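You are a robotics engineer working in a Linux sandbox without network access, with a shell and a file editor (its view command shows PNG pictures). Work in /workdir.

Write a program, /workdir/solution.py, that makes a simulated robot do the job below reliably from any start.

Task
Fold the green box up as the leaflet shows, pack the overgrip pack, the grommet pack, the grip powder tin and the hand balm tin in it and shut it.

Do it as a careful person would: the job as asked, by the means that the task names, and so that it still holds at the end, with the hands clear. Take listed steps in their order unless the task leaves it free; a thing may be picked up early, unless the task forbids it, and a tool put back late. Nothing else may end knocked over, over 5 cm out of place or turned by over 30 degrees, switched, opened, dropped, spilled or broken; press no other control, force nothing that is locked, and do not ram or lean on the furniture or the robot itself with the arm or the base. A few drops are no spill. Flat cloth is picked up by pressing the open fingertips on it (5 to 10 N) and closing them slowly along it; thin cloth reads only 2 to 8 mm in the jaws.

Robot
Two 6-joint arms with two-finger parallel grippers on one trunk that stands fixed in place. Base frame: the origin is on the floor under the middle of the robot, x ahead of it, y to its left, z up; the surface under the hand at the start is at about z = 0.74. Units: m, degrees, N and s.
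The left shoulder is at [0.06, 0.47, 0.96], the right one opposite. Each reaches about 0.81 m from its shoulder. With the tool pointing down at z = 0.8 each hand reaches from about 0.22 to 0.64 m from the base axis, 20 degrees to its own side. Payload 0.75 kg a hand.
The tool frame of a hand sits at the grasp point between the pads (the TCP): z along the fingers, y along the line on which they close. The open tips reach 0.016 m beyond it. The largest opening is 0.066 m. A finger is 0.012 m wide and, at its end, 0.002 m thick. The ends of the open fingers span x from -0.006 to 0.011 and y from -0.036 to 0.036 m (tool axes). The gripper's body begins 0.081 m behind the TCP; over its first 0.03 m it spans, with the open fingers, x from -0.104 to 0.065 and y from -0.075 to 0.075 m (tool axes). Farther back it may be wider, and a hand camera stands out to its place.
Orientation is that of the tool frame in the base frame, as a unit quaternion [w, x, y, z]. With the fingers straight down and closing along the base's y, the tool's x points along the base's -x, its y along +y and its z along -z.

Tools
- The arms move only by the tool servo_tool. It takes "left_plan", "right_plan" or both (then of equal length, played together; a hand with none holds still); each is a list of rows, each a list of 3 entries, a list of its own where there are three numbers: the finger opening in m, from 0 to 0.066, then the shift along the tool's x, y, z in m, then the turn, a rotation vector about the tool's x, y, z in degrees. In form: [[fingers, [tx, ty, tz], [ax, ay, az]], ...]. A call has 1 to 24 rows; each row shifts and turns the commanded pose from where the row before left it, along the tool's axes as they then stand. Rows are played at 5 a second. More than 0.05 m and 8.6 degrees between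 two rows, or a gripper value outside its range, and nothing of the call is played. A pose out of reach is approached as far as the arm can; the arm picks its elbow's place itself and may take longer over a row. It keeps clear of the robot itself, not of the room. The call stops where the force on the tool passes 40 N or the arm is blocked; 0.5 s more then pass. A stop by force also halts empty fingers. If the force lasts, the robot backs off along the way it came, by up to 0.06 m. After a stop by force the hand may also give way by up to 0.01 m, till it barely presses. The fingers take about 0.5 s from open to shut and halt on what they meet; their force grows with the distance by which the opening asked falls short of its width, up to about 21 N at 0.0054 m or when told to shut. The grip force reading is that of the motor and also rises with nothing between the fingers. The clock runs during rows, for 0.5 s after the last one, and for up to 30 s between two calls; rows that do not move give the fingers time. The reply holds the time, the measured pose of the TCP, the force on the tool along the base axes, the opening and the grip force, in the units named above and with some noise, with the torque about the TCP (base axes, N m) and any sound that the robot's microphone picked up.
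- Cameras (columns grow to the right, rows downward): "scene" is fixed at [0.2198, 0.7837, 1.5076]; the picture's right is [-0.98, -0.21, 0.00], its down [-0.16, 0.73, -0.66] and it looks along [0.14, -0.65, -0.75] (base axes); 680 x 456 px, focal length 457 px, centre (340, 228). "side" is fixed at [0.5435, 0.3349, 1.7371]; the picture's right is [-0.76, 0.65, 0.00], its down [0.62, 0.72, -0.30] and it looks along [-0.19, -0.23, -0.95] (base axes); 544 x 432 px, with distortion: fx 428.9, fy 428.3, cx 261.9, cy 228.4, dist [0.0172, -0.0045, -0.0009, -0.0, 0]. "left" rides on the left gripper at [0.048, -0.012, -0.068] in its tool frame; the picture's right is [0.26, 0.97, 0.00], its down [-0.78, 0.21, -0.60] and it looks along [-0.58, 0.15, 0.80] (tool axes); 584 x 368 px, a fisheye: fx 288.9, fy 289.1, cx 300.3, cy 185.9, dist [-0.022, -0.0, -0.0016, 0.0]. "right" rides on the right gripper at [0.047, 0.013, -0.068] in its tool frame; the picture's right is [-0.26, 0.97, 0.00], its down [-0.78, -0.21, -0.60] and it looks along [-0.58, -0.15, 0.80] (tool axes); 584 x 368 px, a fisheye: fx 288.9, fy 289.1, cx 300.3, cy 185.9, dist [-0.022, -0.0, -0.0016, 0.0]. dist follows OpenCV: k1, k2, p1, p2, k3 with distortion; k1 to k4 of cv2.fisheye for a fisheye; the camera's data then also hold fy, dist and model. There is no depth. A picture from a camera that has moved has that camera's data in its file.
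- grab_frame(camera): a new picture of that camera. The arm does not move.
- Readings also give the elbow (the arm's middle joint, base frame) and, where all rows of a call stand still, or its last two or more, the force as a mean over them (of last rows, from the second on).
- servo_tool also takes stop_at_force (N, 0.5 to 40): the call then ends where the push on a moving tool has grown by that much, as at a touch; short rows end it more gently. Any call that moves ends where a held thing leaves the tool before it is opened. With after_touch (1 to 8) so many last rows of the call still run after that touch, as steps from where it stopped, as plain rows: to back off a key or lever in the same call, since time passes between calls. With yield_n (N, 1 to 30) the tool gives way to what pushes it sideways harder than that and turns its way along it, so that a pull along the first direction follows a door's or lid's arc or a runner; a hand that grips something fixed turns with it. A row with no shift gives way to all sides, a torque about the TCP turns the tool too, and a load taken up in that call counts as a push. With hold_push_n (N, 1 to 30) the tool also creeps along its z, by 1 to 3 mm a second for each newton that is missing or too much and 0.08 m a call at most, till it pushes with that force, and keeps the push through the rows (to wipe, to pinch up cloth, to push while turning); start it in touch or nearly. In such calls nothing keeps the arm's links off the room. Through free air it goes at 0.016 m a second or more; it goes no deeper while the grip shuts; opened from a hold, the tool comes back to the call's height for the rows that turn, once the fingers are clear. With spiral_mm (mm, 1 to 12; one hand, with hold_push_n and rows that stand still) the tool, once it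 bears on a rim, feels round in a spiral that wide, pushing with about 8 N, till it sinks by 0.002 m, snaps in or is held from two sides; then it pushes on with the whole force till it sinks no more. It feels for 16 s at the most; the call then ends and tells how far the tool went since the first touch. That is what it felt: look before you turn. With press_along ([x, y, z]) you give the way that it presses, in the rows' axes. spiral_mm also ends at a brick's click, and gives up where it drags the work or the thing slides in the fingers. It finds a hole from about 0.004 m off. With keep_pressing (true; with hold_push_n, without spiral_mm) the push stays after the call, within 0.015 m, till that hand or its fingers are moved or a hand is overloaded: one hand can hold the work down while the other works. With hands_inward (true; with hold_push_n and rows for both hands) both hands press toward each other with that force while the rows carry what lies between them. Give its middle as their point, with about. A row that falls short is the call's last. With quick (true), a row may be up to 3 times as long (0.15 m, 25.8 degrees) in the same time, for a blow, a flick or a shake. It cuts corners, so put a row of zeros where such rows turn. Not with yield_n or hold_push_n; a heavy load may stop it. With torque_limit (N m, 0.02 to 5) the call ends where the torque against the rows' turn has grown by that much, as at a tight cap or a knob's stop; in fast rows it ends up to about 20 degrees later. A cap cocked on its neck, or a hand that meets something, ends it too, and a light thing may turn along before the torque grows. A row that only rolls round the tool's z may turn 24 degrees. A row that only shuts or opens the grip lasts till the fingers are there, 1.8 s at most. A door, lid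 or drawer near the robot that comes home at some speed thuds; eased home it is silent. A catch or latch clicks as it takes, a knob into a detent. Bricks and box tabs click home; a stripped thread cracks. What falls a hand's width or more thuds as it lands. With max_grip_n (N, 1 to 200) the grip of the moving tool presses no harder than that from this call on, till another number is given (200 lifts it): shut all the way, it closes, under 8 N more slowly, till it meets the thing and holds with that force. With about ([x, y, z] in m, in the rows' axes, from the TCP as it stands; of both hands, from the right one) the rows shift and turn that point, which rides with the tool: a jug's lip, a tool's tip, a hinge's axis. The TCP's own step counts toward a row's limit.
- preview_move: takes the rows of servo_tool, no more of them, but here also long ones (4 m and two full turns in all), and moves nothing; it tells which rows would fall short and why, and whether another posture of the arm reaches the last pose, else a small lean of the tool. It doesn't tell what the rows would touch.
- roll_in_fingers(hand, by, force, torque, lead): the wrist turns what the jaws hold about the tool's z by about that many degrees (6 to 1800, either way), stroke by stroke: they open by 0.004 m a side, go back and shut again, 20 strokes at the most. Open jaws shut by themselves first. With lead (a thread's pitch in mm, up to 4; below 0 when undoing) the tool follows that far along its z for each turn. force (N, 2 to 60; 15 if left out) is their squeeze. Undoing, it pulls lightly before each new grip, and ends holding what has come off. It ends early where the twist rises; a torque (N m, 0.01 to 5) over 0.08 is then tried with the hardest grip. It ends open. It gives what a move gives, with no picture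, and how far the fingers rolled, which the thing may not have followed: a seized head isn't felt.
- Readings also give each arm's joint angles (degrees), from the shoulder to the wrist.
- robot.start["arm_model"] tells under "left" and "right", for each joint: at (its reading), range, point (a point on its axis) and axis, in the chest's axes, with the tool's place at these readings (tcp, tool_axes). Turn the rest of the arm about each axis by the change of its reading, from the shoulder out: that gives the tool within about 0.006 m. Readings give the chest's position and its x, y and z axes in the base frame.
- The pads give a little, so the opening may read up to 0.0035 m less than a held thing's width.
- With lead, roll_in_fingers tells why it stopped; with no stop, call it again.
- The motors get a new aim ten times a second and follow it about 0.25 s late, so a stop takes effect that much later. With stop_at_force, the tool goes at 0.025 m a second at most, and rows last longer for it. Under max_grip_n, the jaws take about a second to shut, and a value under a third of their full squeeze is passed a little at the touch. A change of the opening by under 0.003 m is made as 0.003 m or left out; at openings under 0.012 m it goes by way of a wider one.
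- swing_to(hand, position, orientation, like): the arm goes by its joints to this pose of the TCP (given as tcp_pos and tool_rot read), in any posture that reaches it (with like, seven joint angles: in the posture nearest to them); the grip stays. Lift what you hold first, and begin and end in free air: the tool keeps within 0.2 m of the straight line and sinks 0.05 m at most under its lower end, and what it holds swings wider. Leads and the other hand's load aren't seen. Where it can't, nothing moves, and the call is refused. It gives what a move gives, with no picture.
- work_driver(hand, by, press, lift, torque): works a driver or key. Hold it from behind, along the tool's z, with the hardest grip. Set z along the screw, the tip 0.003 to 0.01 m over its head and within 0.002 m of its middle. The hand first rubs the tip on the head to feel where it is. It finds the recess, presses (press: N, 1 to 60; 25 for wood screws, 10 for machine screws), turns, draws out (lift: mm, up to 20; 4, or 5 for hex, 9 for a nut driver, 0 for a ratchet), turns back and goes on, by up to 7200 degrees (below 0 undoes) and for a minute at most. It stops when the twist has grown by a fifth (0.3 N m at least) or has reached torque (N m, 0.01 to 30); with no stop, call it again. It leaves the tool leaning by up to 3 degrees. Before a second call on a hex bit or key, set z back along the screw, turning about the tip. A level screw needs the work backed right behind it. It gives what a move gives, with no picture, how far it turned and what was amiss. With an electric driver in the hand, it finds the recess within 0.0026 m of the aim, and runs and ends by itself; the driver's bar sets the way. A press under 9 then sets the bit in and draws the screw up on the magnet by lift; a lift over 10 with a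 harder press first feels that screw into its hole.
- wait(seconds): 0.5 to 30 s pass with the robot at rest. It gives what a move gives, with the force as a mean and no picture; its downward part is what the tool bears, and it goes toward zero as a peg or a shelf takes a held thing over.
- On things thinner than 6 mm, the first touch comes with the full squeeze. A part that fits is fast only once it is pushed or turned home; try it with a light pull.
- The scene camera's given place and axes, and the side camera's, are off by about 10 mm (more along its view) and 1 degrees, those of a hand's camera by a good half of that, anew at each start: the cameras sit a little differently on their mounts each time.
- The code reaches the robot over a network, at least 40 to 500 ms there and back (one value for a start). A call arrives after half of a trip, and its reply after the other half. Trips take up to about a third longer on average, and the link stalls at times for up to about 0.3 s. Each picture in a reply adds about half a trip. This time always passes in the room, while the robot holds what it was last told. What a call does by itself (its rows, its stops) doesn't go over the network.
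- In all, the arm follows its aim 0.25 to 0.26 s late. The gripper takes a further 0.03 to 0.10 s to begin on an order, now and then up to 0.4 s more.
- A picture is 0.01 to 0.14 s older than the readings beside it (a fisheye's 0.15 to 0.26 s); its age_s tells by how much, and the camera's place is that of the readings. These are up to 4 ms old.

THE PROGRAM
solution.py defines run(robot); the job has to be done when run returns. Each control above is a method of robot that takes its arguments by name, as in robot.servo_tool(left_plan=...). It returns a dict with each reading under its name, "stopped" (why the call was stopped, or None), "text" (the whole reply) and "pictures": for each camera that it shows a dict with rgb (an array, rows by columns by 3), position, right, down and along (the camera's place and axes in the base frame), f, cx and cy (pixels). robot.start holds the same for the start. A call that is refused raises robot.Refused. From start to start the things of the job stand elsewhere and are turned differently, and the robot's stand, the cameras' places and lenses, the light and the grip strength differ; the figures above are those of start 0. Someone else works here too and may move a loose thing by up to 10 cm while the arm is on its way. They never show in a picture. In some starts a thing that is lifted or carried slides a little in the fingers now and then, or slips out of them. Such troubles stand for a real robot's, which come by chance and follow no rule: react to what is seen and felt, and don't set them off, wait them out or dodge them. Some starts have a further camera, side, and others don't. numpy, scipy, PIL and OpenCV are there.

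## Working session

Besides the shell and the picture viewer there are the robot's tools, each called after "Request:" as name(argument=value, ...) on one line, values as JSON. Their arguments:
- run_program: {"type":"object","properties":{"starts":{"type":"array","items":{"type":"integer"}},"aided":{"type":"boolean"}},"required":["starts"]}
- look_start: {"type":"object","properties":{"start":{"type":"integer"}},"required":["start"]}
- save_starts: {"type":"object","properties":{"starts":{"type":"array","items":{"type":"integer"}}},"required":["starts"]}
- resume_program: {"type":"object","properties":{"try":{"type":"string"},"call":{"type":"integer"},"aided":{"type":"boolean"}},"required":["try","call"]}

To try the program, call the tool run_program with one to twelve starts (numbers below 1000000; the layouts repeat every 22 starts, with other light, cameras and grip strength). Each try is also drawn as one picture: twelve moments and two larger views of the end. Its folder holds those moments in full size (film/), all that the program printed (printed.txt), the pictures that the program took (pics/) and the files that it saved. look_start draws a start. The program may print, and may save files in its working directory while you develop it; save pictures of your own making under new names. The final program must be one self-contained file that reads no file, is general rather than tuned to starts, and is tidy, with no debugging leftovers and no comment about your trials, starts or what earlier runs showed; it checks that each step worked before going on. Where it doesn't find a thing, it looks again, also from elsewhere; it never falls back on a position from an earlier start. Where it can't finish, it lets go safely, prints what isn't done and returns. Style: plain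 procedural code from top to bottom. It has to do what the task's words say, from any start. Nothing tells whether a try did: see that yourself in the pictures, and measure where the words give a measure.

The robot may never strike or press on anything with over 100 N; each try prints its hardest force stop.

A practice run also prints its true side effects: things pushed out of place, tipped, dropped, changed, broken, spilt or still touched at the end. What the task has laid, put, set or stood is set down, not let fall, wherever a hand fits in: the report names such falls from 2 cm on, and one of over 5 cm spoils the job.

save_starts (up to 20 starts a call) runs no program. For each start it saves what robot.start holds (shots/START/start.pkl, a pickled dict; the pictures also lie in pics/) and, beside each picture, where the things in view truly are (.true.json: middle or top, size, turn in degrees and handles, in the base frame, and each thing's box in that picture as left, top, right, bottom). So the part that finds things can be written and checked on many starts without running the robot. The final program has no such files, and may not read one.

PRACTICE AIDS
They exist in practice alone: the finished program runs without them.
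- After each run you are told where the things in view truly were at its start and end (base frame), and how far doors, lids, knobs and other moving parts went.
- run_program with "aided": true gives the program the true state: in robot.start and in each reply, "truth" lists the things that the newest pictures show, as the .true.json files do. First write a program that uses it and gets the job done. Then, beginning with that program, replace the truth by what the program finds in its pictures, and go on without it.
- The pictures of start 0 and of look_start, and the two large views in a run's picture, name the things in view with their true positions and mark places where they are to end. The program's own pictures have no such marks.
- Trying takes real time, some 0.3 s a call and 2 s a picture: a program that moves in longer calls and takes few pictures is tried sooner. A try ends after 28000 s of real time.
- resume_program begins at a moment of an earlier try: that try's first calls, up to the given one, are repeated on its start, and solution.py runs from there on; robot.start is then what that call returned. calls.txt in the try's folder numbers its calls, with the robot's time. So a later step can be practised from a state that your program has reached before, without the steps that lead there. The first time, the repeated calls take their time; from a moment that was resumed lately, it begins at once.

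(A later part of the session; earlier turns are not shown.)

```bash
cd /workdir && cat src/a_geom* src/b_arm* src/j_main*
```

```text
import re
from contextlib import contextmanager, suppress
from itertools import product

import cv2
import numpy as np
from scipy.ndimage import gaussian_filter1d

X, Y, Z = np.eye(3)
TABLE = 0.74
HANDS = ("left", "right")
OPEN = 0.066
DOWN = np.diag([-1.0, 1.0, -1.0])

# What the program knows at the moment: readings, commands and estimates.
S = {}


# ---------------------------------------------------------------- geometry

def turn(vector):
    """Rotation matrix of a rotation vector in degrees."""
    return cv2.Rodrigues(np.radians(np.asarray(vector, float)))[0]


def turn_of(R):
    """Rotation vector, in degrees, of a rotation matrix."""
    skew = np.array([R[2, 1] - R[1, 2], R[0, 2] - R[2, 0], R[1, 0] - R[0, 1]]) / 2
    if np.trace(R) > 2.999999:
        return np.degrees(skew)
    return np.degrees(cv2.Rodrigues(R)[0].ravel())


def unit(v):
    v = np.asarray(v, float)
    return v / (np.linalg.norm(v, axis=-1, keepdims=True) + 1e-12)


def sin(angle):
    return np.sin(np.radians(angle))


def cos(angle):
    return np.cos(np.radians(angle))


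def atan(y, x):
    return np.degrees(np.arctan2(y, x))


def wrap(angle, period=360.0):
    return (angle + period / 2) % period - period / 2


def given_pose(pic):
    """The camera's place and axes as the picture states them."""
    u, _, vt = np.linalg.svd(np.array([pic["right"], pic["down"], pic["along"]], float).T)
    return np.array(pic["position"], float), u @ vt


def project(pic, pose, points):
    """Pixels at which a camera at this pose sees the points."""
    x, y, z = np.moveaxis((np.asarray(points) - pose[0]) @ pose[1], -1, 0)
    k = pic.get("dist")
    if pic.get("model") == "fisheye":
        r = np.hypot(x, y) + 1e-12
        t = np.arctan2(r, z)
        t2 = np.minimum(t, 1.5) ** 2
        scale = t * (1 + t2 * (k[0] + t2 * (k[1] + t2 * (k[2] + t2 * k[3])))) / r
        u, v = x * scale, y * scale
    else:
        u, v = x / np.maximum(z, 1e-4), y / np.maximum(z, 1e-4)
        if k is not None:
            r2 = np.minimum(u * u + v * v, 2.0)
            scale = 1 + r2 * (k[0] + r2 * (k[1] + r2 * k[4]))
            du = 2 * k[2] * u * v + k[3] * (r2 + 2 * u * u)
            dv = 2 * k[3] * u * v + k[2] * (r2 + 2 * v * v)
            u, v = u * scale + du * (r2 < 2), v * scale + dv * (r2 < 2)
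    return np.stack([pic["cx"] + pic["f"] * u, pic["cy"] + pic.get("fy", pic["f"]) * v], -1)


def sample(image, pixels):
    """The image's values at a grid of pixel positions; black outside it."""
    at = np.clip(pixels, -9, 9999).astype(np.float32)
    return cv2.remap(image, at[..., 0], at[..., 1], cv2.INTER_LINEAR)


# ---------------------------------------------------------------- the arms

SHOULDER = {"left": np.array([0.06, 0.47, 0.96]), "right": np.array([0.06, -0.47, 0.96])}
UPPER, FORE, WRIST, CRANK = 0.3058, 0.300, 0.1997, 11.22
TIP = np.array([0.004, 0.0, 0.0153])          # middle of the shut fingers' end, tool axes
STICK = np.array([0.17, 0.28, 0.42, 0.1, 0.155, 0.165])    # degrees a joint trails by friction
RUB = np.array([0.0, 0.092, 0.0, 0.0, 0.0, 0.0])           # and more, per N m of weight
SAG = np.array([0.0, 0.16, 0.089, 0.67, 0.36, 0.0])        # degrees per N m of weight
GIVE = np.array([0.37, 0.24, 0.19, 0.5, 0.43, 1.5])         # degrees per N m of push


class Setback(RuntimeError):
    """A step went wrong in a way that another attempt may mend."""


def joint_frames(q):
    """Elbow and wrist (from the shoulder), the joints' axes, and the tool's axes."""
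    waist = turn(Z * q[0])
    fore = waist @ turn(Y * (q[1] + q[2]))
    roll = fore @ turn(Z * q[3])
    R = roll @ turn(Y * q[4]) @ turn(Z * q[5])
    elbow = waist @ [sin(q[1] + CRANK), 0, cos(q[1] + CRANK)] * UPPER
    axes = np.array([Z, waist[:, 1], waist[:, 1], fore[:, 2], roll[:, 1], R[:, 2]])
    return elbow, elbow + fore[:, 2] * FORE, axes, R


def forward(hand, q):
    _, wrist, _, R = joint_frames(q)
    return SHOULDER[hand] + wrist + R[:, 2] * WRIST, R


def inverse(hand, p, R):
    """Joint angles for a tool pose; beyond reach the elbow's angle runs out of its range."""
    wrist = p - WRIST * R[:, 2] - SHOULDER[hand]
    span = np.linalg.norm(wrist)
    d = min(span, UPPER + FORE - 1e-4)
    heading, slope = atan(wrist[1], wrist[0]), atan(np.hypot(*wrist[:2]), wrist[2])
    a = np.degrees(np.arccos((UPPER ** 2 + d * d - FORE ** 2) / (2 * UPPER * d)))
    b = np.degrees(np.arccos((FORE ** 2 + d * d - UPPER ** 2) / (2 * FORE * d)))
    W = (turn(Z * heading) @ turn(Y * (slope + b))).T @ R
    return np.array([heading, slope - a - CRANK, a + b + CRANK - 1000 * (span - d),
                     atan(W[1, 2], W[0, 2]), atan(np.hypot(*W[:2, 2]), W[2, 2]), atan(W[2, 1], -W[2, 0])])


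def jacobian(q):
    """Tool shift (m) and turn (degrees) for one degree of each joint."""
    elbow, wrist, axes, R = joint_frames(q)
    levers = wrist + R[:, 2] * WRIST - np.array([0 * Z, 0 * Z, elbow, wrist, wrist, wrist])
    return np.vstack([np.radians(np.cross(axes, levers).T), axes.T])


def weight_on(q):
    """Rough torque of the arm's own weight on each joint."""
    elbow, wrist, axes, R = joint_frames(q)
    hand = 0.85 * R @ [-0.01, 0, 0.085]
    fore = hand + 1.27 * (wrist - elbow)
    whole = fore + 2.13 * elbow
    return (np.cross([whole, whole, fore, hand, hand, hand], -9.81 * Z) * axes).sum(1)


def true_pose(hand, q, x=None):
    """Where the tool really is at these joint readings, by the calibration."""
    c = (S["x"] if x is None else x)[PART[hand]]
    p, R = forward(hand, q + c[:6] + c[6:12] * weight_on(q))
    stand = turn(c[15:18])
    return SHOULDER[hand] + stand @ (p - SHOULDER[hand]) + c[12:15], stand @ R


def joints_for(hand, p, R):
    """The joint readings at which the tool really is at this pose."""
    c = S["x"][PART[hand]]
    stand = turn(c[15:18])
    q = inverse(hand, SHOULDER[hand] + stand.T @ (p - c[12:15] - SHOULDER[hand]), stand.T @ R)
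    return q - c[:6] - c[6:12] * weight_on(q)


def room(hand, aim):
    """Degrees by which an aim stays inside the comfortable range of the joints."""
    tip, axes, _, push = aim
    q = joints_for(hand, tip - axes @ TIP, axes)
    q = q + GIVE * np.degrees(jacobian(q)[:3].T @ push)
    return min(68 - q[1], q[2] - 23, 170 - q[2], q[4] - 8, 121 - q[4], 110 - abs(q[3]), 168 - abs(q[5]))


def take_readings(reply):
    S["reply"] = reply
    S["clicks"] = S.get("clicks", 0) + "".join(re.findall(r"heard:.*", reply["text"])).count("click")
    for hand, side in zip(HANDS, (-1, 1)):
        q = np.delete(reply[hand + "_joint angles"], 2) * np.array([side, 1, 1, side, 1, side])
        J = jacobian(q)[:3] * 400
        miss = (reply[hand + "_tcp_pos"] - forward(hand, q)[0]) * 400
        S[hand]["q"] = q + np.linalg.solve(J.T @ J + np.eye(6), J.T @ miss)
        S[hand]["opening"] = reply[hand + "_opening"]


def tip_pose(hand):
    """Measured place of the fingers' end, and the tool's axes."""
    p, R = true_pose(hand, S[hand]["q"])
    return p + R @ TIP, R


def restart_command(hand, rise, doubt):
    """Take the measured pose, raised a little, as the commanded one."""
    arm = S[hand]
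    p, R = forward(hand, arm["q"])
    arm["command"] = (p + rise * Z, R)
    arm["doubt"] = np.diag([doubt] * 3 + [100 * doubt] * 3) ** 2
    arm["aim"] = (*tip_pose(hand), arm["aim"][2] if "aim" in arm else OPEN, np.zeros(3))
    arm["aim_q"] = arm["q"]
    arm["lead"] = np.zeros(6)


def trim_command(hand):
    """Learn from a free move where the commanded pose really stands."""
    arm = S[hand]
    J = jacobian(arm["q"])
    noise = J @ np.diag([0.05, 0.08, 0.08, 0.1, 0.1, 0.1]) ** 2 @ J.T + np.diag([7e-4] * 3 + [0.2] * 3) ** 2
    doubt = arm["doubt"] + np.diag([2e-4] * 3 + [0.02] * 3) ** 2
    (p, R), (p0, R0) = forward(hand, arm["q"]), forward(hand, arm["aim_q"])
    miss = np.r_[p - p0, turn_of(R @ R0.T)]
    noise *= max(1.0, miss @ np.linalg.solve(doubt + noise, miss) / 12)
    gain = doubt @ np.linalg.inv(doubt + noise)
    shift = gain @ miss
    arm["doubt"] = doubt - gain @ doubt
    arm["command"] = (arm["command"][0] + shift[:3], turn(shift[3:]) @ arm["command"][1])


def settle(hand):
    """Swing an arm to just above where it is, after which its command is known exactly."""
    p, axes = forward(hand, S[hand]["q"])
    p, spin = p + 0.012 * Z, turn_of(axes)
    half = np.linalg.norm(spin) / 2
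    quaternion = [cos(half), *unit(spin) * sin(half)]
    with suppress(S["robot"].Refused):
        take_readings(S["robot"].swing_to(hand=hand, position=p.tolist(), orientation=quaternion))
        restart_command(hand, 0.0, 0.0005)
        S[hand]["command"] = (p, turn(spin))


def between(a, b, t):
    """The aim (tip, axes, opening, push) a part t of the way from a to b."""
    return (a[0] + t * (b[0] - a[0]), a[1] @ turn(t * turn_of(a[1].T @ b[1])),
            a[2] + t * (b[2] - a[2]), a[3] + t * (b[3] - a[3]))


def row_for(hand, aim):
    """The servo row that takes the hand to an aim, ahead of friction, sag and the wanted push."""
    arm = S[hand]
    tip, axes, opening, push = aim
    q = joints_for(hand, tip - axes @ TIP, axes)
    torque = np.degrees(jacobian(q)[:3].T @ push)
    growth = np.degrees(jacobian(q)[:3].T @ (push - arm["aim"][3]))
    arm["lead"] = np.clip(arm["lead"] + (q - arm["aim_q"] + 0.2 * GIVE * growth) / 0.08, -1, 1)
    weight = weight_on(q) + [0, 1.2, 0, 0, 0, 0]
    friction = STICK + RUB * np.maximum(0, weight - 0.8 * torque)
    p, R = forward(hand, q + friction * arm["lead"] - SAG * weight + GIVE * torque)
    p0, R0 = arm["command"]
    shift, spin = R0.T @ (p - p0), turn_of(R0.T @ R)
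    shift /= max(1.0, np.linalg.norm(shift) / 0.049)
    spin /= max(1.0, np.linalg.norm(spin) / 8.5)
    arm["doubt"] = arm["doubt"] + np.linalg.norm(shift) * np.diag([0.004] * 3 + [0.3] * 3) ** 2
    arm.update(command=(p0 + R0 @ shift, R0 @ turn(spin)), aim=aim, aim_q=q)
    return [float(np.clip(opening, 0, OPEN)), shift.tolist(), spin.tolist()]


def play(tracks, free=True, **options):
    """Take the hands through their aims, one a row."""
    for hand, track in tracks.items():
        if min(room(hand, aim) for aim in track) < min(0, room(hand, S[hand]["aim"])) - 3:
            tell_reach(hand, track)
            raise Setback(f"the {hand} hand does not reach")
    first, count = 0, max(map(len, tracks.values()))
    while first < count:
        rows = range(first, min(count, first + 24))
        plans = {hand + "_plan": [row_for(hand, track[min(i, len(track) - 1)]) for i in rows]
                 for hand, track in tracks.items()}
        take_readings(S["robot"].servo_tool(**plans, **options))
        shortfalls = re.findall(r"short by ([\d.]+) m and ([\d.]+)", S["reply"]["text"])
        short = max((float(way) + float(degrees) / 500 for way, degrees in shortfalls), default=0)
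        stopped = S["reply"]["stopped"] or "a pose is out of reach" * (short > 0.012)
        for hand in tracks:
            S[hand]["doubt"] = S[hand]["doubt"] + np.diag([short] * 3 + [500 * short] * 3) ** 2
        first += 24
        if "out of reach" in S["reply"]["text"]: say('REACH', re.findall("out of reach.*", S["reply"]["text"]))
        if stopped:
            parted = re.search(r"row (\d+).*held thing", stopped)
            for hand in tracks:
                restart_command(hand, 0.006 if parted else 0.0, 0.006)
            tell('STOP')
            if not parted:
                raise Setback(stopped)
            first = rows[0] + int(parted[1])
        if any(S[hand]["opening"] < S[hand].get("load", 0) - 0.008 for hand in tracks):
            raise Setback("the load has slipped out")
    if free:
        for hand in tracks:
            trim_command(hand)


def track_through(hand, aims, step):
    """Rows' aims along straight lines through the given ones; what an aim leaves out stays."""
    last, track = S[hand]["aim"], []
    for aim in aims:
        aim = tuple(old if new is None else np.asarray(new, float)
                    for old, new in zip(last, (*aim, None, None, None)))
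        count = int(max(np.linalg.norm(aim[0] - last[0]) / step,
                        np.linalg.norm(turn_of(last[1].T @ aim[1])) / 7)) + 1
        track += [between(last, aim, (i + 1) / count) for i in range(count)]
        last = aim
    return track


def move(hand, *aims, step=0.025, free=True, **options):
    """Move one hand through aims: (tip, axes, opening, push)."""
    track = track_through(hand, aims, step)
    play({hand: track + track[-1:]}, free, **options)


# ---------------------------------------------------------------- the job

def survey():
    find_blank()
    for hand, other in (HANDS, HANDS[::-1]):
        move(other, ([0.3, SHOULDER[other][1] * 0.9, 1.0], attitude(0)), step=0.04)
        calibrate(hand)
    search_table("board")
    clear("right")
    for hand in HANDS:
        settle(hand)


STEPS = ((survey, "finding the things"), (fold_sides, "raising the sides"), (fold_ears, "turning the ears in"),
         (lock_front, "locking the front wall"), (fold_lid_flaps, "folding the lid's flaps"),
         (pack, "packing the goods"), (shut_lid, "shutting the lid"))


def run(robot):
    begin(robot)
    for number, (step, _) in enumerate(STEPS):
        try:
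            step()
        except (RuntimeError, robot.Refused) as trouble:
            for hand in HANDS:
                recover(hand)
            print(f"Stopped: {trouble}. Not done: {', '.join(words for _, words in STEPS[number:])}.")
            return
```

```bash
cd /workdir && cat src/e_util* src/i_shut*; cat off.py t40.py dev/drops.py dev/dbg.py dev/main.py
```

```text
# ---------------------------------------------------------------- basic moves

def attitude(heading, pitch=0.0, roll=0.0, twist=0.0):
    """Tool axes: pointing down, then pitched towards a heading and rolled (fingertips to its left)."""
    return turn(Z * heading) @ turn(X * roll) @ turn(-Y * pitch) @ turn(Z * twist) @ DOWN


def bearing(hand, point):
    return atan(*(point - SHOULDER[hand])[1::-1])


def tool(lean_x, lean_y, twist=0.0):
    """Tool axes on the box: fingertips leaning towards its x and y, closing along its y but for the twist."""
    return box_axes() @ turn(X * lean_y) @ turn(-Y * lean_x) @ turn(Z * twist) @ DOWN


def finger(point, axes, side, gap, push=(0, 0, 0)):
    """The aim that puts the inner edge of one fingertip (0: the middle between both) at a point of the box."""
    return at(*point) - side * axes[:, 1] * gap / 2000, axes, gap / 1000, box_axes() @ push


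def easiest(hand, aims_for, choices, spare=2):
    """The first of the choices whose aims the hand reaches with ease, else the best."""
    return max(choices, key=lambda choice: min(spare, *[room(hand, aim) for aim in aims_for(choice)]))


def hover(hand, point, pitch=0.0, roll=0.0, twist=0.0):
    """The open hand's aim at a point, or as near to it and its tilt as the arm reaches with ease."""
    heading, span = bearing(hand, point), np.linalg.norm((point - SHOULDER[hand])[:2])
    shifts = sorted((s for s in np.arange(-0.3, 0.3, 0.02) if span + s > 0.22), key=abs)

    def aim_at(choice):
        share, shift = choice
        axes = attitude(heading, share * pitch, share * roll, twist)
        return point + shift * turn(Z * heading)[:, 0], axes, OPEN, 0 * Z

    choices = [(share, shift) for share in (1, 0.6, 0) for shift in shifts]
    return aim_at(easiest(hand, lambda choice: [aim_at(choice)], choices, 5))


def raised(aim, height, opening=None):
    return aim[0] + Z * height / 1000, aim[1], aim[2] if opening is None else opening / 1000, np.zeros(3)


def fly(hand, aim, height):
    """Rise to a height in mm over the table, cross to above the aim and come down to it."""
    here = S[hand]["aim"]
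    up, over = (raised(a, max(0, height - in_box(a[0])[2])) for a in (here, aim))
    midway = sum(joints_for(hand, a[0] - a[1] @ TIP, a[1]) for a in (up, over)) / 2
    move(hand, up, ((up[0] + over[0]) / 2, true_pose(hand, midway)[1]), over, step=0.035)
    if over[0][2] > aim[0][2]:
        move(hand, raised(aim, 0), step=0.02)


def pause(seconds):
    take_readings(S["robot"].wait(seconds=seconds))


def check_arrival(hand, what):
    if np.linalg.norm(tip_pose(hand)[0] - S[hand]["aim"][0]) > 0.014:
        raise Setback(f"{what} is caught")


def lift_off(hand, height=40):
    move(hand, raised(S[hand]["aim"], 3), raised(S[hand]["aim"], height), step=0.015)


def clear(hand):
    """Take a hand up and out of the other one's way."""
    place = np.array([0.36, 0.4 if hand == "left" else -0.3, TABLE + 0.2])
    fly(hand, hover(hand, place), 110)


def recover(hand, wider=0.016):
    """After a setback: let go, draw the hand back and up, and find its command again."""
    S[hand]["load"] = 0
    tip, axes = tip_pose(hand)
    loose = (tip + 0.004 * Z, axes, min(OPEN, S[hand]["opening"] + wider), 0 * Z)
    for aims in ([loose] * 3, [(tip - 0.03 * axes[:, 2],)], [(tip - 0.05 * axes[:, 2] + 0.04 * Z,)]):
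        with suppress(Setback):
            move(hand, *aims, step=0.008, free=False, max_grip_n=200)
    settle(hand)


@contextmanager
def attempt(*hands, wider=0.016):
    """Let a step fail without ending the job."""
    try:
        yield
    except Setback as e:
        tell(f'SETBACK {e}')
        for hand in hands:
            recover(hand, wider)


# ---------------------------------------------------------------- looking

def pictures(hand):
    return [picture(name) for name in (*S["fixed"], hand)]


def glance(hand, creases, least=0.55):
    """Find the box anew from where the hand is; tell whether the pictures bear the result out."""
    pics, before, results = pictures(hand), (S["x"], S["P"]), []
    for spread, turns in ((0, 0), (0.05, 21), (0.18, 60)):
        S["x"], S["P"] = map(np.copy, before)
        if spread:
            search_box(pics, spread, turns)
        locate(pics, creases)
        results.append((agreement(pics), S["x"], S["P"]))
        if agreement(pics) > 0.78:
            break
    share, S["x"], S["P"] = max(results + [(least, *before)], key=lambda result: result[0])
    tell_look(results, pics)
    return share > least


def look(*creases, over):
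    """Find the box and the named creases' angles, with the left hand over a place on it."""
    x, y = over
    for point, least in ((at(x, y, 110), 0.7), (at(x / 2, y / 2, 190), 0.66), (at(x / 2 - 60, y / 2, 250), 0.55)):
        fly("left", hover("left", point, 0, 0, S["x"][2] - bearing("left", point)), 100)
        if glance("left", creases, least):
            return
        creases = [name for name in CREASES if name in creases or angle(name) > 10 and not locked(name)]
    raise RuntimeError("the box is not to be found")


def search_table(name):
    """Look for a loose thing all over the table, from one place after another."""
    for x, y, twist, least in ((0.29, -0.23, 0, 0.7), (0.34, -0.36, 70, 0.7), (0.36, -0.22, 50, 0.65),
                               (0.33, -0.06, 0, 0.6), (0.36, -0.12, -130, 0.55), (0.3, -0.4, 0, 0.5)):
        fly("right", hover("right", np.array([x, y, TABLE + 0.2]), -18 * (not twist), 0, twist), 110)
        S[name], clearness = spot(name, pictures("right"), np.array([0.45, -0.1, TABLE + 0.005]), 0.33)
        if clearness > (0.45 if name == "board" else least):
            return
    raise RuntimeError(f"the {name} is not to be found")


def find_blank():
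    """Find the fingers in the hands' pictures, and the flat blank in all."""
    pics = [tagged(pic, name) for name, pic in S["robot"].start["pictures"].items()]
    for pic in pics:
        if pic["name"] in HANDS:
            fit([pic], finger_edges, (40, 25, 12, 6, 3, 3))
    before = S["x"], S["P"]
    for x, y in ((0.38, 0.3), (0.3, 0.2), (0.45, 0.2)):
        S["x"], S["P"] = map(np.copy, before)
        search_box(pics, 0.24, 75)
        for pic in sorted(pics, key=lambda pic: pic["name"] in HANDS):
            fit([pic], box_edges, (25, 15, 8, 4, 3))
        if agreement(pics) > 0.75:
            return
        clear("right")
        fly("left", hover("left", np.array([x, y, TABLE + 0.28])), 0)
        pics = pictures("left")
    raise RuntimeError("the box is not to be found")


def calibrate(hand):
    """Learn an arm's true geometry by looking at the blank from several sides."""
    way = 1 if hand == "left" else -1
    for x, y, z, pitch, roll, twist in ((0, 110, 110, -5, 0, -70), (-30, 100, 80, 25, 10, -30), (-30, 80, 90, 0, 0, 70),
                                        (-20, 120, 80, 35, -10, 50), (0, 100, 70, 5, 0, 0)):
        fly(hand, hover(hand, at(x, way * y, z), pitch + 5 * (way < 0), way * roll, way * twist), 0)
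        pics = [picture("scene"), picture(hand)]
        fit(pics[1:], finger_edges, (4, 3))
        before = S["x"].copy(), S["P"].copy()
        fit(pics, box_edges, (25, 12, 6, 3, 3))
        tell_look([], pics)
        if agreement(pics) < 0.6:
            S["x"], S["P"] = before
            glance(hand, ())


# ---------------------------------------------------------------- the lid

def from_behind(point, push=(0, 0, 0), gap=0):
    """The aim of the left hand that reaches in from behind the box, its fingers side by side."""
    return finger(point, tool(0, -42, -90), 0, gap, push)


def set_back_wall():
    """Lift the lid by its flap so far that the back wall stays half raised."""
    def on_flap(wall, lid, flap, gap=0):
        return finger(on_panel("lid flap", 20, 30, wall, lid, flap, off=0), tool(0, wall + lid + flap - 90), 0, gap)

    up = (15, 9, 60), (38, 10, 50), (60, 10, 42), (80, 10, 36)
    down = (62, 5, 48), (42, 2, 60), (42, 2, 60, 50), (42, 2, 60, 50)
    fly("left", on_flap(0, 0, 68, 62), 90)
    move("left", *[on_flap(0, 0, 72)] * 3, free=False)
    move("left", *[on_flap(*stage) for stage in up], step=0.012, free=False)
    pause(2)
    tell('lifted', 'left')
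    if S["left"]["opening"] < 0.0008:
        raise Setback("the flap is not in the hand")
    move("left", *[on_flap(*stage) for stage in down], step=0.012, free=False)
    lift_off("left", 45)
    tell('set')


def raise_lid():
    """Hold the box by a side, push the lid upright, and bring it over with its front edge between the fingers."""
    def on_lid(wall, lid, lean, gap=42):
        return finger(on_panel("lid", 42, 120, wall, lid, off=3), tool(0, -lean), 1, gap)

    hold = finger((-86, -36, 41), tool(-3, 39, 90), 0, 0, -6 * Z)
    fly("right", raised(hold, 0, 30), 90)
    move("right", raised(hold, 0), raised(hold, 0), hold, free=False)
    tell('hold', 'right')
    if angle("back wall") < 15:
        set_back_wall()
    else:
        fly("left", finger((42, 290, 190), tool(0, 0), 0, 0), 190)
    move("left", (at(42, 290, 190), None, 0), (at(42, 300, 75), tool(0, -68)), (at(42, 232, 60),))
    for stage in (32, 2, 72, 0), (50, 4, 72, 0), (68, 7, 72, 0), (86, 9, 76, 0), (86, 9, 76, 46), (88, 10, 50, 46):
        move("left", on_lid(*stage), step=0.012, free=False)
        tell('up', 'left')
    move("right", raised(hold, 0), *[raised(hold, 0, 24)] * 2, (at(-86, -64, 72),), (at(-86, -125, 85),), step=0.012)
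    for stage in (90, 18, 40), (90, 30, 28), (90, 43, 16), (90, 56, 6), (90, 56, 36):
        move("left", on_lid(*stage), step=0.008, free=False)
        tell('up', 'left')
        check_arrival("left", "the lid")


def tuck_flap():
    """Back the box with the left hand, and guide the flap in behind the front wall with the right one."""
    def guide(lid, flap, force, gap=55):
        facing = 70 + lid + flap
        push = (0, -force * sin(facing), force * cos(facing))
        return prod(on_panel("lid flap", -35, 26, 90, lid, flap), push, gap, 10)

    move("right", prod((-35, -130, 150), gap=55, aside=10), raised(guide(54, 66, 0), 16))
    move("right", guide(54, 80, 2), guide(56, 88, 3, 44), step=0.004, free=False)
    tell('taken', 'right')
    move("left", (at(35, 30, 150),), from_behind((0, 90, 130), gap=60), from_behind((-35, 110, 48), gap=60))
    move("left", from_behind((-35, 82, 44), -2 * Y, 60), step=0.005, free=False)
    tell('backed', 'left')
    stages = (62, 94, 3, 34), (66, 105, 4, 33), (71, 105, 4, 33), (77, 102, 4, 36)
    move("right", *[guide(*stage) for stage in stages], step=0.004, free=False)
    tell('guided', 'right', 'left')
    check_arrival("right", "the flap")
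    tip, axes, opening, _ = S["right"]["aim"]
    x, y, z = in_box(tip + axes[:, 1] * opening / 2)
    steep = turn(axes[:, 0] * 20) @ axes
    on_top = finger((x, y, z), steep, 1, 46, -2 * Z), finger((x, y, z - 4), steep, 1, 66, -2 * Z)
    move("right", *on_top, step=0.003, free=False)
    tell('let go', 'right')
    for z in (62, 56):
        move("right", finger((x, y - 4, z), steep, 1, 66, -4 * Z), step=0.003, free=False)
        tell('press', 'right')
    pause(12)
    tell('pressed', 'right')
    move("left", from_behind((-35, 110, 50), gap=60), from_behind((-35, 120, 120), gap=60), step=0.015)
    lift_off("right", 80)


def press_lid():
    """Press down a lid whose flap is only part of the way in."""
    fly("right", prod((-35, -55, 112)), 112)
    move("right", prod((-35, -60, 56), (0, 0, -8)), step=0.003, free=False)
    pause(12)
    lift_off("right", 80)


def see_lid():
    """Find how far the lid is down, from the front and from above."""
    def posture(wall, lid):
        return {**SHUT, "back wall": wall, "lid": lid, "lid flap": 179 - lid if lid > 72 else 66}

    stand_by()
    fly("left", hover("left", at(-60, 0, 250), -10, 0, S["x"][2] - bearing("left", at(-60, 0, 0))), 250)
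    pause(5)
    pics = pictures("left") + [picture("right")]
    postures = [posture(88, lid) for lid in (94, 88, 82, 76, 68, 58, 50)]
    postures += [posture(*angles) for angles in ((70, 55), (52, 46), (48, 25), (44, 4), (22, 0), (0, 0))]
    before, results = (S["x"], S["P"]), []
    for angles in postures:
        S["x"], S["P"] = map(np.copy, before)
        for crease, value in angles.items():
            forget(INDEX[crease], 1.5, value)
        forget(PART["box"], [0.01, 0.01, 3])
        fit(pics, box_edges, (20, 12, 6, 3))
        results.append((support(pics, angles), S["x"], S["P"]))
    _, S["x"], S["P"] = max(results, key=lambda result: result[0])
    tell_look(results, pics)


def shut_lid():
    clear("right")
    look(over=(0, 40))
    for _ in range(4):
        clear("left")
        with attempt("left", "right", wider=0.03):
            if angle("lid") < 20:
                raise_lid()
                tuck_flap()
            elif angle("lid") > 72:
                press_lid()
        see_lid()
        if angle("lid") > 86:
            return
    raise RuntimeError("the lid does not stay shut")


import glob,json,types,time
for f in sorted(glob.glob('/workdir/src/*.py'))+['/workdir/dev/dbg.py']: exec(compile(open(f).read(),f,'exec'))
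from plot import *
def readpic(f):
    p=json.load(open(f[:-4]+'.json')); p['rgb']=cv2.imread(f)[...,::-1].copy(); h=p['name']=f[:-4].split('_')[-1]
    if h in HANDS:
        cp,cR=given_pose(p); mp,mR=S[h]['mount']; R=cR@mR.T; S[h]['q']=inverse(h,cp-R@mp,R)
    return tagged(p,h)
exec(open('/workdir/off.py').read())
import json,glob,time
camera_pose=lambda pic,x=None: given_pose(pic)
def ld(p):
    d=json.load(open(p[:-3]+'json')); d['rgb']=np.float32(cv2.imread(p)[...,::-1]); return d
key=lambda p:int(p.split('/')[-1].split('_')[0])
n='hand balm tin'
for p in [p for p in sorted(glob.glob('runs/062_start209/pics/*.png'),key=key) if 744<key(p)<800]:
    pic=ld(p); v=[(pic,given_pose(pic),likeness(n,pic['rgb']))]; s=p.split('/')[-1]
    for size in ((40,40,20),(40,20,40)):
        t=time.time(); a,h,c=match_outline(n,size,v,np.array([.45,-.1,.745]),.33); s+=f' | {vs(a*1000)} {h:.0f} {c:.2f} {time.time()-t:.1f}s'
    print(s)

_carry=carry; SEEN=set()
def carry(hand,name,aim):
    if name in SEEN: return _carry(hand,name,aim)
    SEEN.add(name); rng=np.random.default_rng(int(abs(S['x'][0])*1e7)+len(SEEN))
    place,heading,_=S[name]
    if rng.random()<.45:
        across=int(rng.integers(2)) if 'pack' in name else 0
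        width,tall=SIZE[name][1-across],SIZE[name][across]
        h0=heading+90*across if 'pack' in name else rng.uniform(0,360)
        def aims(c):
            return [(place+Z*z/1000+0.003*attitude(c[0],c[1]+t)[:,2],attitude(c[0],c[1]+t),0,0*Z) for t,z in ((0,10),(10,tall/2+8),(45,tall/2+8),(80,tall/2+6),(80,tall/2+2))]
        A=aims(easiest(hand,aims,list(product((h0,h0+180),(-40,-30,-50,-20)))))
        take(hand,A[0],width); move(hand,*A[1:],step=0.005,free=False); let_go(hand); what=f'stand {tall}'
    else:
        take(hand,grasp(hand,name),SIZE[name][1]); a=raised(S[hand]['aim'],66); move(hand,a,step=0.012,free=False)
        f=rng.uniform(0.1,1.05); b=between(a,raised(aim,70),f); b=(b[0],b[1]@turn(Y*rng.uniform(-25,25)),b[2],b[3])
        S[hand]['load']=0; tr=track_through(hand,[b],0.035); tr[-1]=raised(tr[-1],0,66); play({hand:tr+tr[-1:]*3},False,max_grip_n=200); what=f'drop {f:.2f}'
    pause(2); peek(); t=TRUTH[name]; say(f"TEST {name} {what} -> in {vs(in_box(t['centre']))} tilt {t['tilt']} yaw {t['yaw']}")
    raise Setback('test')
_stow=stow
def stow(name):
    _stow(name); say('STOWED',name,[f"{n[:6]} {vs(in_box(TRUTH[n]['centre']))} t{TRUTH[n]['tilt']}" for n in SLOT if n in SEEN])
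import pickle, sys, os
np.set_printoptions(precision=1,suppress=True,linewidth=200)
SHORT={'front wall':'F','wall top':'T','inner wall':'I','back wall':'B','lid':'Lid','lid flap':'Fl','left side':'LS','right side':'RS','left front ear':'LFE','left back ear':'LBE','right front ear':'RFE','right back ear':'RBE','left lid wing':'LW','right lid wing':'RW'}
TRUTH={}; LOG=[]; LOCAL=False; TOLD={}
def truth_of(reply):
    return {t['name'].replace('green box ',''):t for t in reply.get('truth') or []}
OUT=[]
def say(*a):
    if LOCAL: print(*a)
    else: OUT.append(' '.join(map(str,a)))
def shot(*a,**k): pass
def vs(v,f='%.0f'): return ','.join(f%x for x in v)
def tell(tag,*hands):
    T=TRUTH; b=T.get('green box',dict(centre=(0,0),yaw=0,tilt=0)); now={SHORT[n]:T[n]['now'] for n in SHORT if n in T}
    now.update(x=b['centre'][0]*1000,y=b['centre'][1]*1000,yaw=b['yaw'],tilt=b['tilt'])
    s=' '.join(f"{n}={v:.0f}" for n,v in now.items() if abs(v-TOLD.get(n,0))>1.2); TOLD.update({n:v for n,v in now.items() if abs(v-TOLD.get(n,0))>1.2})
    for h in hands: s+=f" |{h[0]} miss {vs(in_box(tip_pose(h)[0])-in_box(S[h]['aim'][0]))} g{S[h]['opening']*1000:.0f}/{S['reply'][h+'_finger_force']:.0f}"+('' if LOCAL else f" F {vs(S['reply'][h+'_contact_force']@box_axes())}")
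    if LOCAL:
        if hands: s+=' |'+' '.join(f"{SHORT.get(a,a)}/{SHORT.get(b,b)}:{np.linalg.norm(w):.0f}".replace('left finger','L').replace('right finger','R') for (a,b),w in SIM.contacts().items() if np.linalg.norm(w)>.6 and ('table' not in(a,b) or 'finger' in a+b))
        if SIM.notes: s+=f' !!{SIM.notes}'.replace('np.float64',''); SIM.notes={}
    say(f"[{S.get('calls')}] {tag}: {s}",S['reply']['stopped'] or '',[v for k,v in S['reply'].items() if 'sound' in k or 'heard' in k] or '')
class Counting:
    def __init__(s,r): s.r=r; s.start=r.start; s.Refused=r.Refused; TRUTH.clear(); TOLD.clear(); TRUTH.update(truth_of(r.start))
    def __getattr__(s,n):
        f=getattr(s.r,n)
        def g(**k):
            v=f(**k); S['calls']=S.get('calls',0)+1
            if v.get('truth'): TRUTH.update(truth_of(v))
            if not LOCAL: LOG.append(dict({k:x for k,x in v.items() if k!='pictures'},call=S['calls'],tool=n,camera=k.get('camera'),x=S['x'].copy(),cmd={h:S[h].get('command') for h in HANDS},aim={h:S[h].get('aim') for h in HANDS},lead={h:S[h].get('lead') for h in HANDS}))
            return v
        return g
def save(name):
    S['truth']=dict(TRUTH)
    if LOCAL: pickle.dump(({k:v for k,v in S.items() if k!='robot'},SIM.state()),open(f'/workdir/st/{name}_{SIM.startno}.pkl','wb'))
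    else: pickle.dump({k:v for k,v in S.items() if k!='robot'},open(name+'.pkl','wb')); say('saved',name,'call',S.get('calls')); print(name,S.get('calls'),end='; ')
def load(robot,path):
    S.clear()
    if LOCAL: s,b=pickle.load(open(f'/workdir/st/{os.path.basename(path)[:-4]}_{SIM.startno}.pkl','rb')); SIM.restore(b); S.update(s)
    else: S.update(pickle.load(open(path,'rb')))
    S['robot']=robot; TRUTH.update(S.get('truth',{})); TRUTH.update(truth_of(S['reply']))
def quiet(f):
    def g(robot):
        try: f(Counting(robot))
        except Exception:
            import traceback; say(traceback.format_exc()); print(traceback.format_exc()[-200:])
        if not LOCAL: open('out.txt','w').write('\n'.join(OUT))
        pickle.dump(LOG,open('log.pkl','wb'))
        pass
    return g
def true_box(): b=TRUTH['green box']; return np.r_[b['centre'][:2],b['yaw']]
def local_begin(robot):
    S.clear(); S.update(robot=robot,left={},right={},x=np.zeros(83),P=np.eye(83)*1e-8,fixed=[]); take_readings(robot.start)
    for h in HANDS: restart_command(h,0.008,0.008)
    S['bias']=np.zeros(3); cheat()
    for h in HANDS: settle(h)
def cheat():
    S['x'][:3]=true_box()+S['bias']+(SIM.rng.normal(0,1,3)*[5e-4,5e-4,.15] if LOCAL else 0)
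    for n in CREASES:
        if n in TRUTH: S['x'][INDEX[n]]=TRUTH[n]['now']
def tell_reach(h,track):
    a=min(track,key=lambda a:room(h,a)); say('REACH',h,vs(in_box(a[0])),'q',vs(joints_for(h,a[0]-a[1]@TIP,a[1])))
def where(word):
    for i in range(SIM.d.ncon):
        c=SIM.d.contact[i]; n=[SIM.m.geom(g).name for g in c.geom]
        if any(word in x for x in n): print('   ',n,vs(in_box(c.pos)),'n',vs(c.frame[:3]@box_axes(),'%.2f'),'d %.1f'%(c.dist*1000))
def peek():
    if not LOCAL: S['robot'].grab_frame(camera='scene')

def tell_look(results,pics):
    s=' '.join('%.2f'%r[0] for r in results)+' '+' '.join('%d/%d'%p['agreement'] for p in pics)
    if 'green box' in TRUTH:
        s+=' err '+vs((S['x'][:3]-true_box())*[1e3,1e3,1])+' '+' '.join(f"{SHORT[n]}~{angle(n):.0f}({TRUTH[n]['now']:.0f})" for n in CREASES if n in TRUTH and abs(angle(n)-TRUTH[n]['now'])>4.5)
    else: s+=' at '+vs(S['x'][:3]*[1e3,1e3,1])+' '+vs(S['x'][3:17])
    tell('look '+s)
def tell_spot(n,p,h,c,size=0):
    s=f"spot {n} {size} {c:.2f} in {vs(in_box(p))}"
    if n in TRUTH: s+=f" err {vs((p-TRUTH[n]['centre'])*1e3+[0,0,10])} {wrap(h-TRUTH[n]['yaw'],180):.0f}"
    tell(s)
def run(robot):
    names=[f.__name__ for f,_ in STEPS]; k=0
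    if FROM: load(robot,f'/workdir/runs/{FROM[0]}/{FROM[1]}.pkl'); k=names.index(FROM[2]); S['board']=(*S['board'][:2],SIZE['board'])
    else: begin(robot)
    for f,_ in STEPS[k:]:
        f(); save(f.__name__)
        if f.__name__==UNTIL: break
    print('DONE')
```

```bash
cd /workdir && ls runs | tail -25; grep -n "spot\|TEST\|SETBACK\|STOWED\|REACH" runs/063_start123/out.txt | cut -c1-200 | tail -60; ls runs/063_start123/pics | wc -l; grep -n "TINT\|^SIZE\|^SLOT" -A3 src/c_box.py | head -40
```

```text
061_start118
061_start119
061_start120
062_start200
062_start201
062_start202
062_start203
062_start204
062_start205
062_start206
062_start207
062_start208
062_start209
062_start210
062_start211
063_start121
063_start122
063_start123
063_start124
063_start125
063_start126
063_start127
063_start128
063_start129
063_start130
28:[132] SETBACK stopped in row 2 (left hand): the force on the tool passed its limit at 44 N (the readings are from after the stop); the commanded pose is now the measured one:  stopped in row 2 (lef
115:[600] spot overgrip pack (56, 40, 21) 0.96 in 80,-301,8 err 4,1,-0 -0:   
117:TEST overgrip pack drop 0.13 -> in 67,-274,18 tilt 0 yaw -153.0
118:[607] SETBACK test:   
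120:[621] spot overgrip pack (56, 40, 21) 0.96 in 68,-274,8 err 4,1,-0 0:   
121:[625] spot overgrip pack (56, 40, 21) 0.96 in 69,-274,8 err 4,1,-0 0:   
123:[637] spot overgrip pack (56, 40, 21) 0.96 in -31,-16,3 err 2,-0,-0 0:   
125:[648] spot overgrip pack (56, 40, 21) 0.95 in -28,33,3 err 2,1,-0 1:   
126:STOWED overgrip pack ['overgr -30,32,13 t0']
127:[658] spot grommet pack (47, 35, 20) 0.96 in 9,-342,8 err 4,0,0 -0:   
129:TEST grommet pack drop 0.67 -> in 39,-156,17 tilt 15 yaw -119.0
130:[665] SETBACK test:   
132:[679] spot grommet pack (47, 35, 20) 0.00 in -34,-401,8 err -110,-231,1 -9:   
133:[689] spot grommet pack (35, 20, 47) 0.77 in 30,-167,8 err -10,-9,1 1:   
135:[693] SETBACK the load has slipped out:   
137:[707] spot grommet pack (35, 20, 47) 0.76 in 32,-165,8 err -9,-10,1 1:   
139:[711] SETBACK the load has slipped out:   
141:[725] spot grommet pack (35, 20, 47) 0.86 in 40,-152,8 err -7,-16,3 1:   
143:[729] SETBACK the load has slipped out:   
145:[743] spot grommet pack (47, 35, 20) 0.78 in 53,-111,0 err 4,2,0 1:   
146:[747] spot grommet pack (35, 20, 47) 0.79 in 44,-120,0 err -6,-5,0 1:   
148:[750] SETBACK the thing is not in the hand:   
150:[764] spot grommet pack (35, 20, 47) 0.82 in 34,-138,0 err -9,-7,0 0:   
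152:[768] SETBACK the load has slipped out:   
154:[782] spot grommet pack (47, 20, 35) 0.78 in 38,-126,-0 err -6,-6,-0 1:   
156:[785] SETBACK the thing is not in the hand:   
158:[799] spot grommet pack (35, 20, 47) 0.81 in 28,-145,-0 err -8,-8,-0 0:   
160:[803] SETBACK the load has slipped out:   
162:[817] spot grommet pack (35, 20, 47) 0.81 in 29,-139,0 err -9,-8,-0 0:   
164:[821] SETBACK the load has slipped out:   
166:[835] spot grommet pack (35, 20, 47) 0.81 in 28,-135,0 err -10,-10,-0 0:   
168:[838] SETBACK the thing is not in the hand:   
170:[852] spot grommet pack (35, 20, 47) 0.82 in 25,-143,-0 err -10,-8,-0 0:   
172:[856] SETBACK the load has slipped out:   
174:[870] spot grommet pack (35, 20, 47) 0.81 in 31,-135,0 err -9,-8,0 -1:   
176:[874] SETBACK the load has slipped out:   
178:[888] spot grommet pack (47, 35, 20) 0.76 in 51,-110,0 err 2,1,-0 -1:   
179:[892] spot grommet pack (47, 35, 20) 0.76 in 51,-110,0 err 2,1,0 -1:   
195:    _stow(name); say('STOWED',name,[f"{n[:6]} {vs(in_box(TRUTH[n]['centre']))} t{TRUTH[n]['tilt']}" for n in SLOT if n in SEEN])
472
40:SIZE = {"overgrip pack": (56, 40, 21), "grommet pack": (47, 35, 20), "grip powder tin": (44, 44, 20),
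41-        "hand balm tin": (40, 40, 20), "board": (150, 240, 8)}
42:SLOT = {"overgrip pack": (-30, 31), "grommet pack": (30, 29), "grip powder tin": (30, -26), "hand balm tin": (-30, -26)}
43:TINT = {"overgrip pack": (262, 36, 0.3), "grommet pack": (208, 17, 0.4), "grip powder tin": (54, 13, 0.75)}
44-
45-# The estimate S["x"], with covariance S["P"]: the box's x, y and heading, its creases' angles, for
46-# each arm its joints' offsets and give, its stand and its camera's mount, and the fixed cameras.
```

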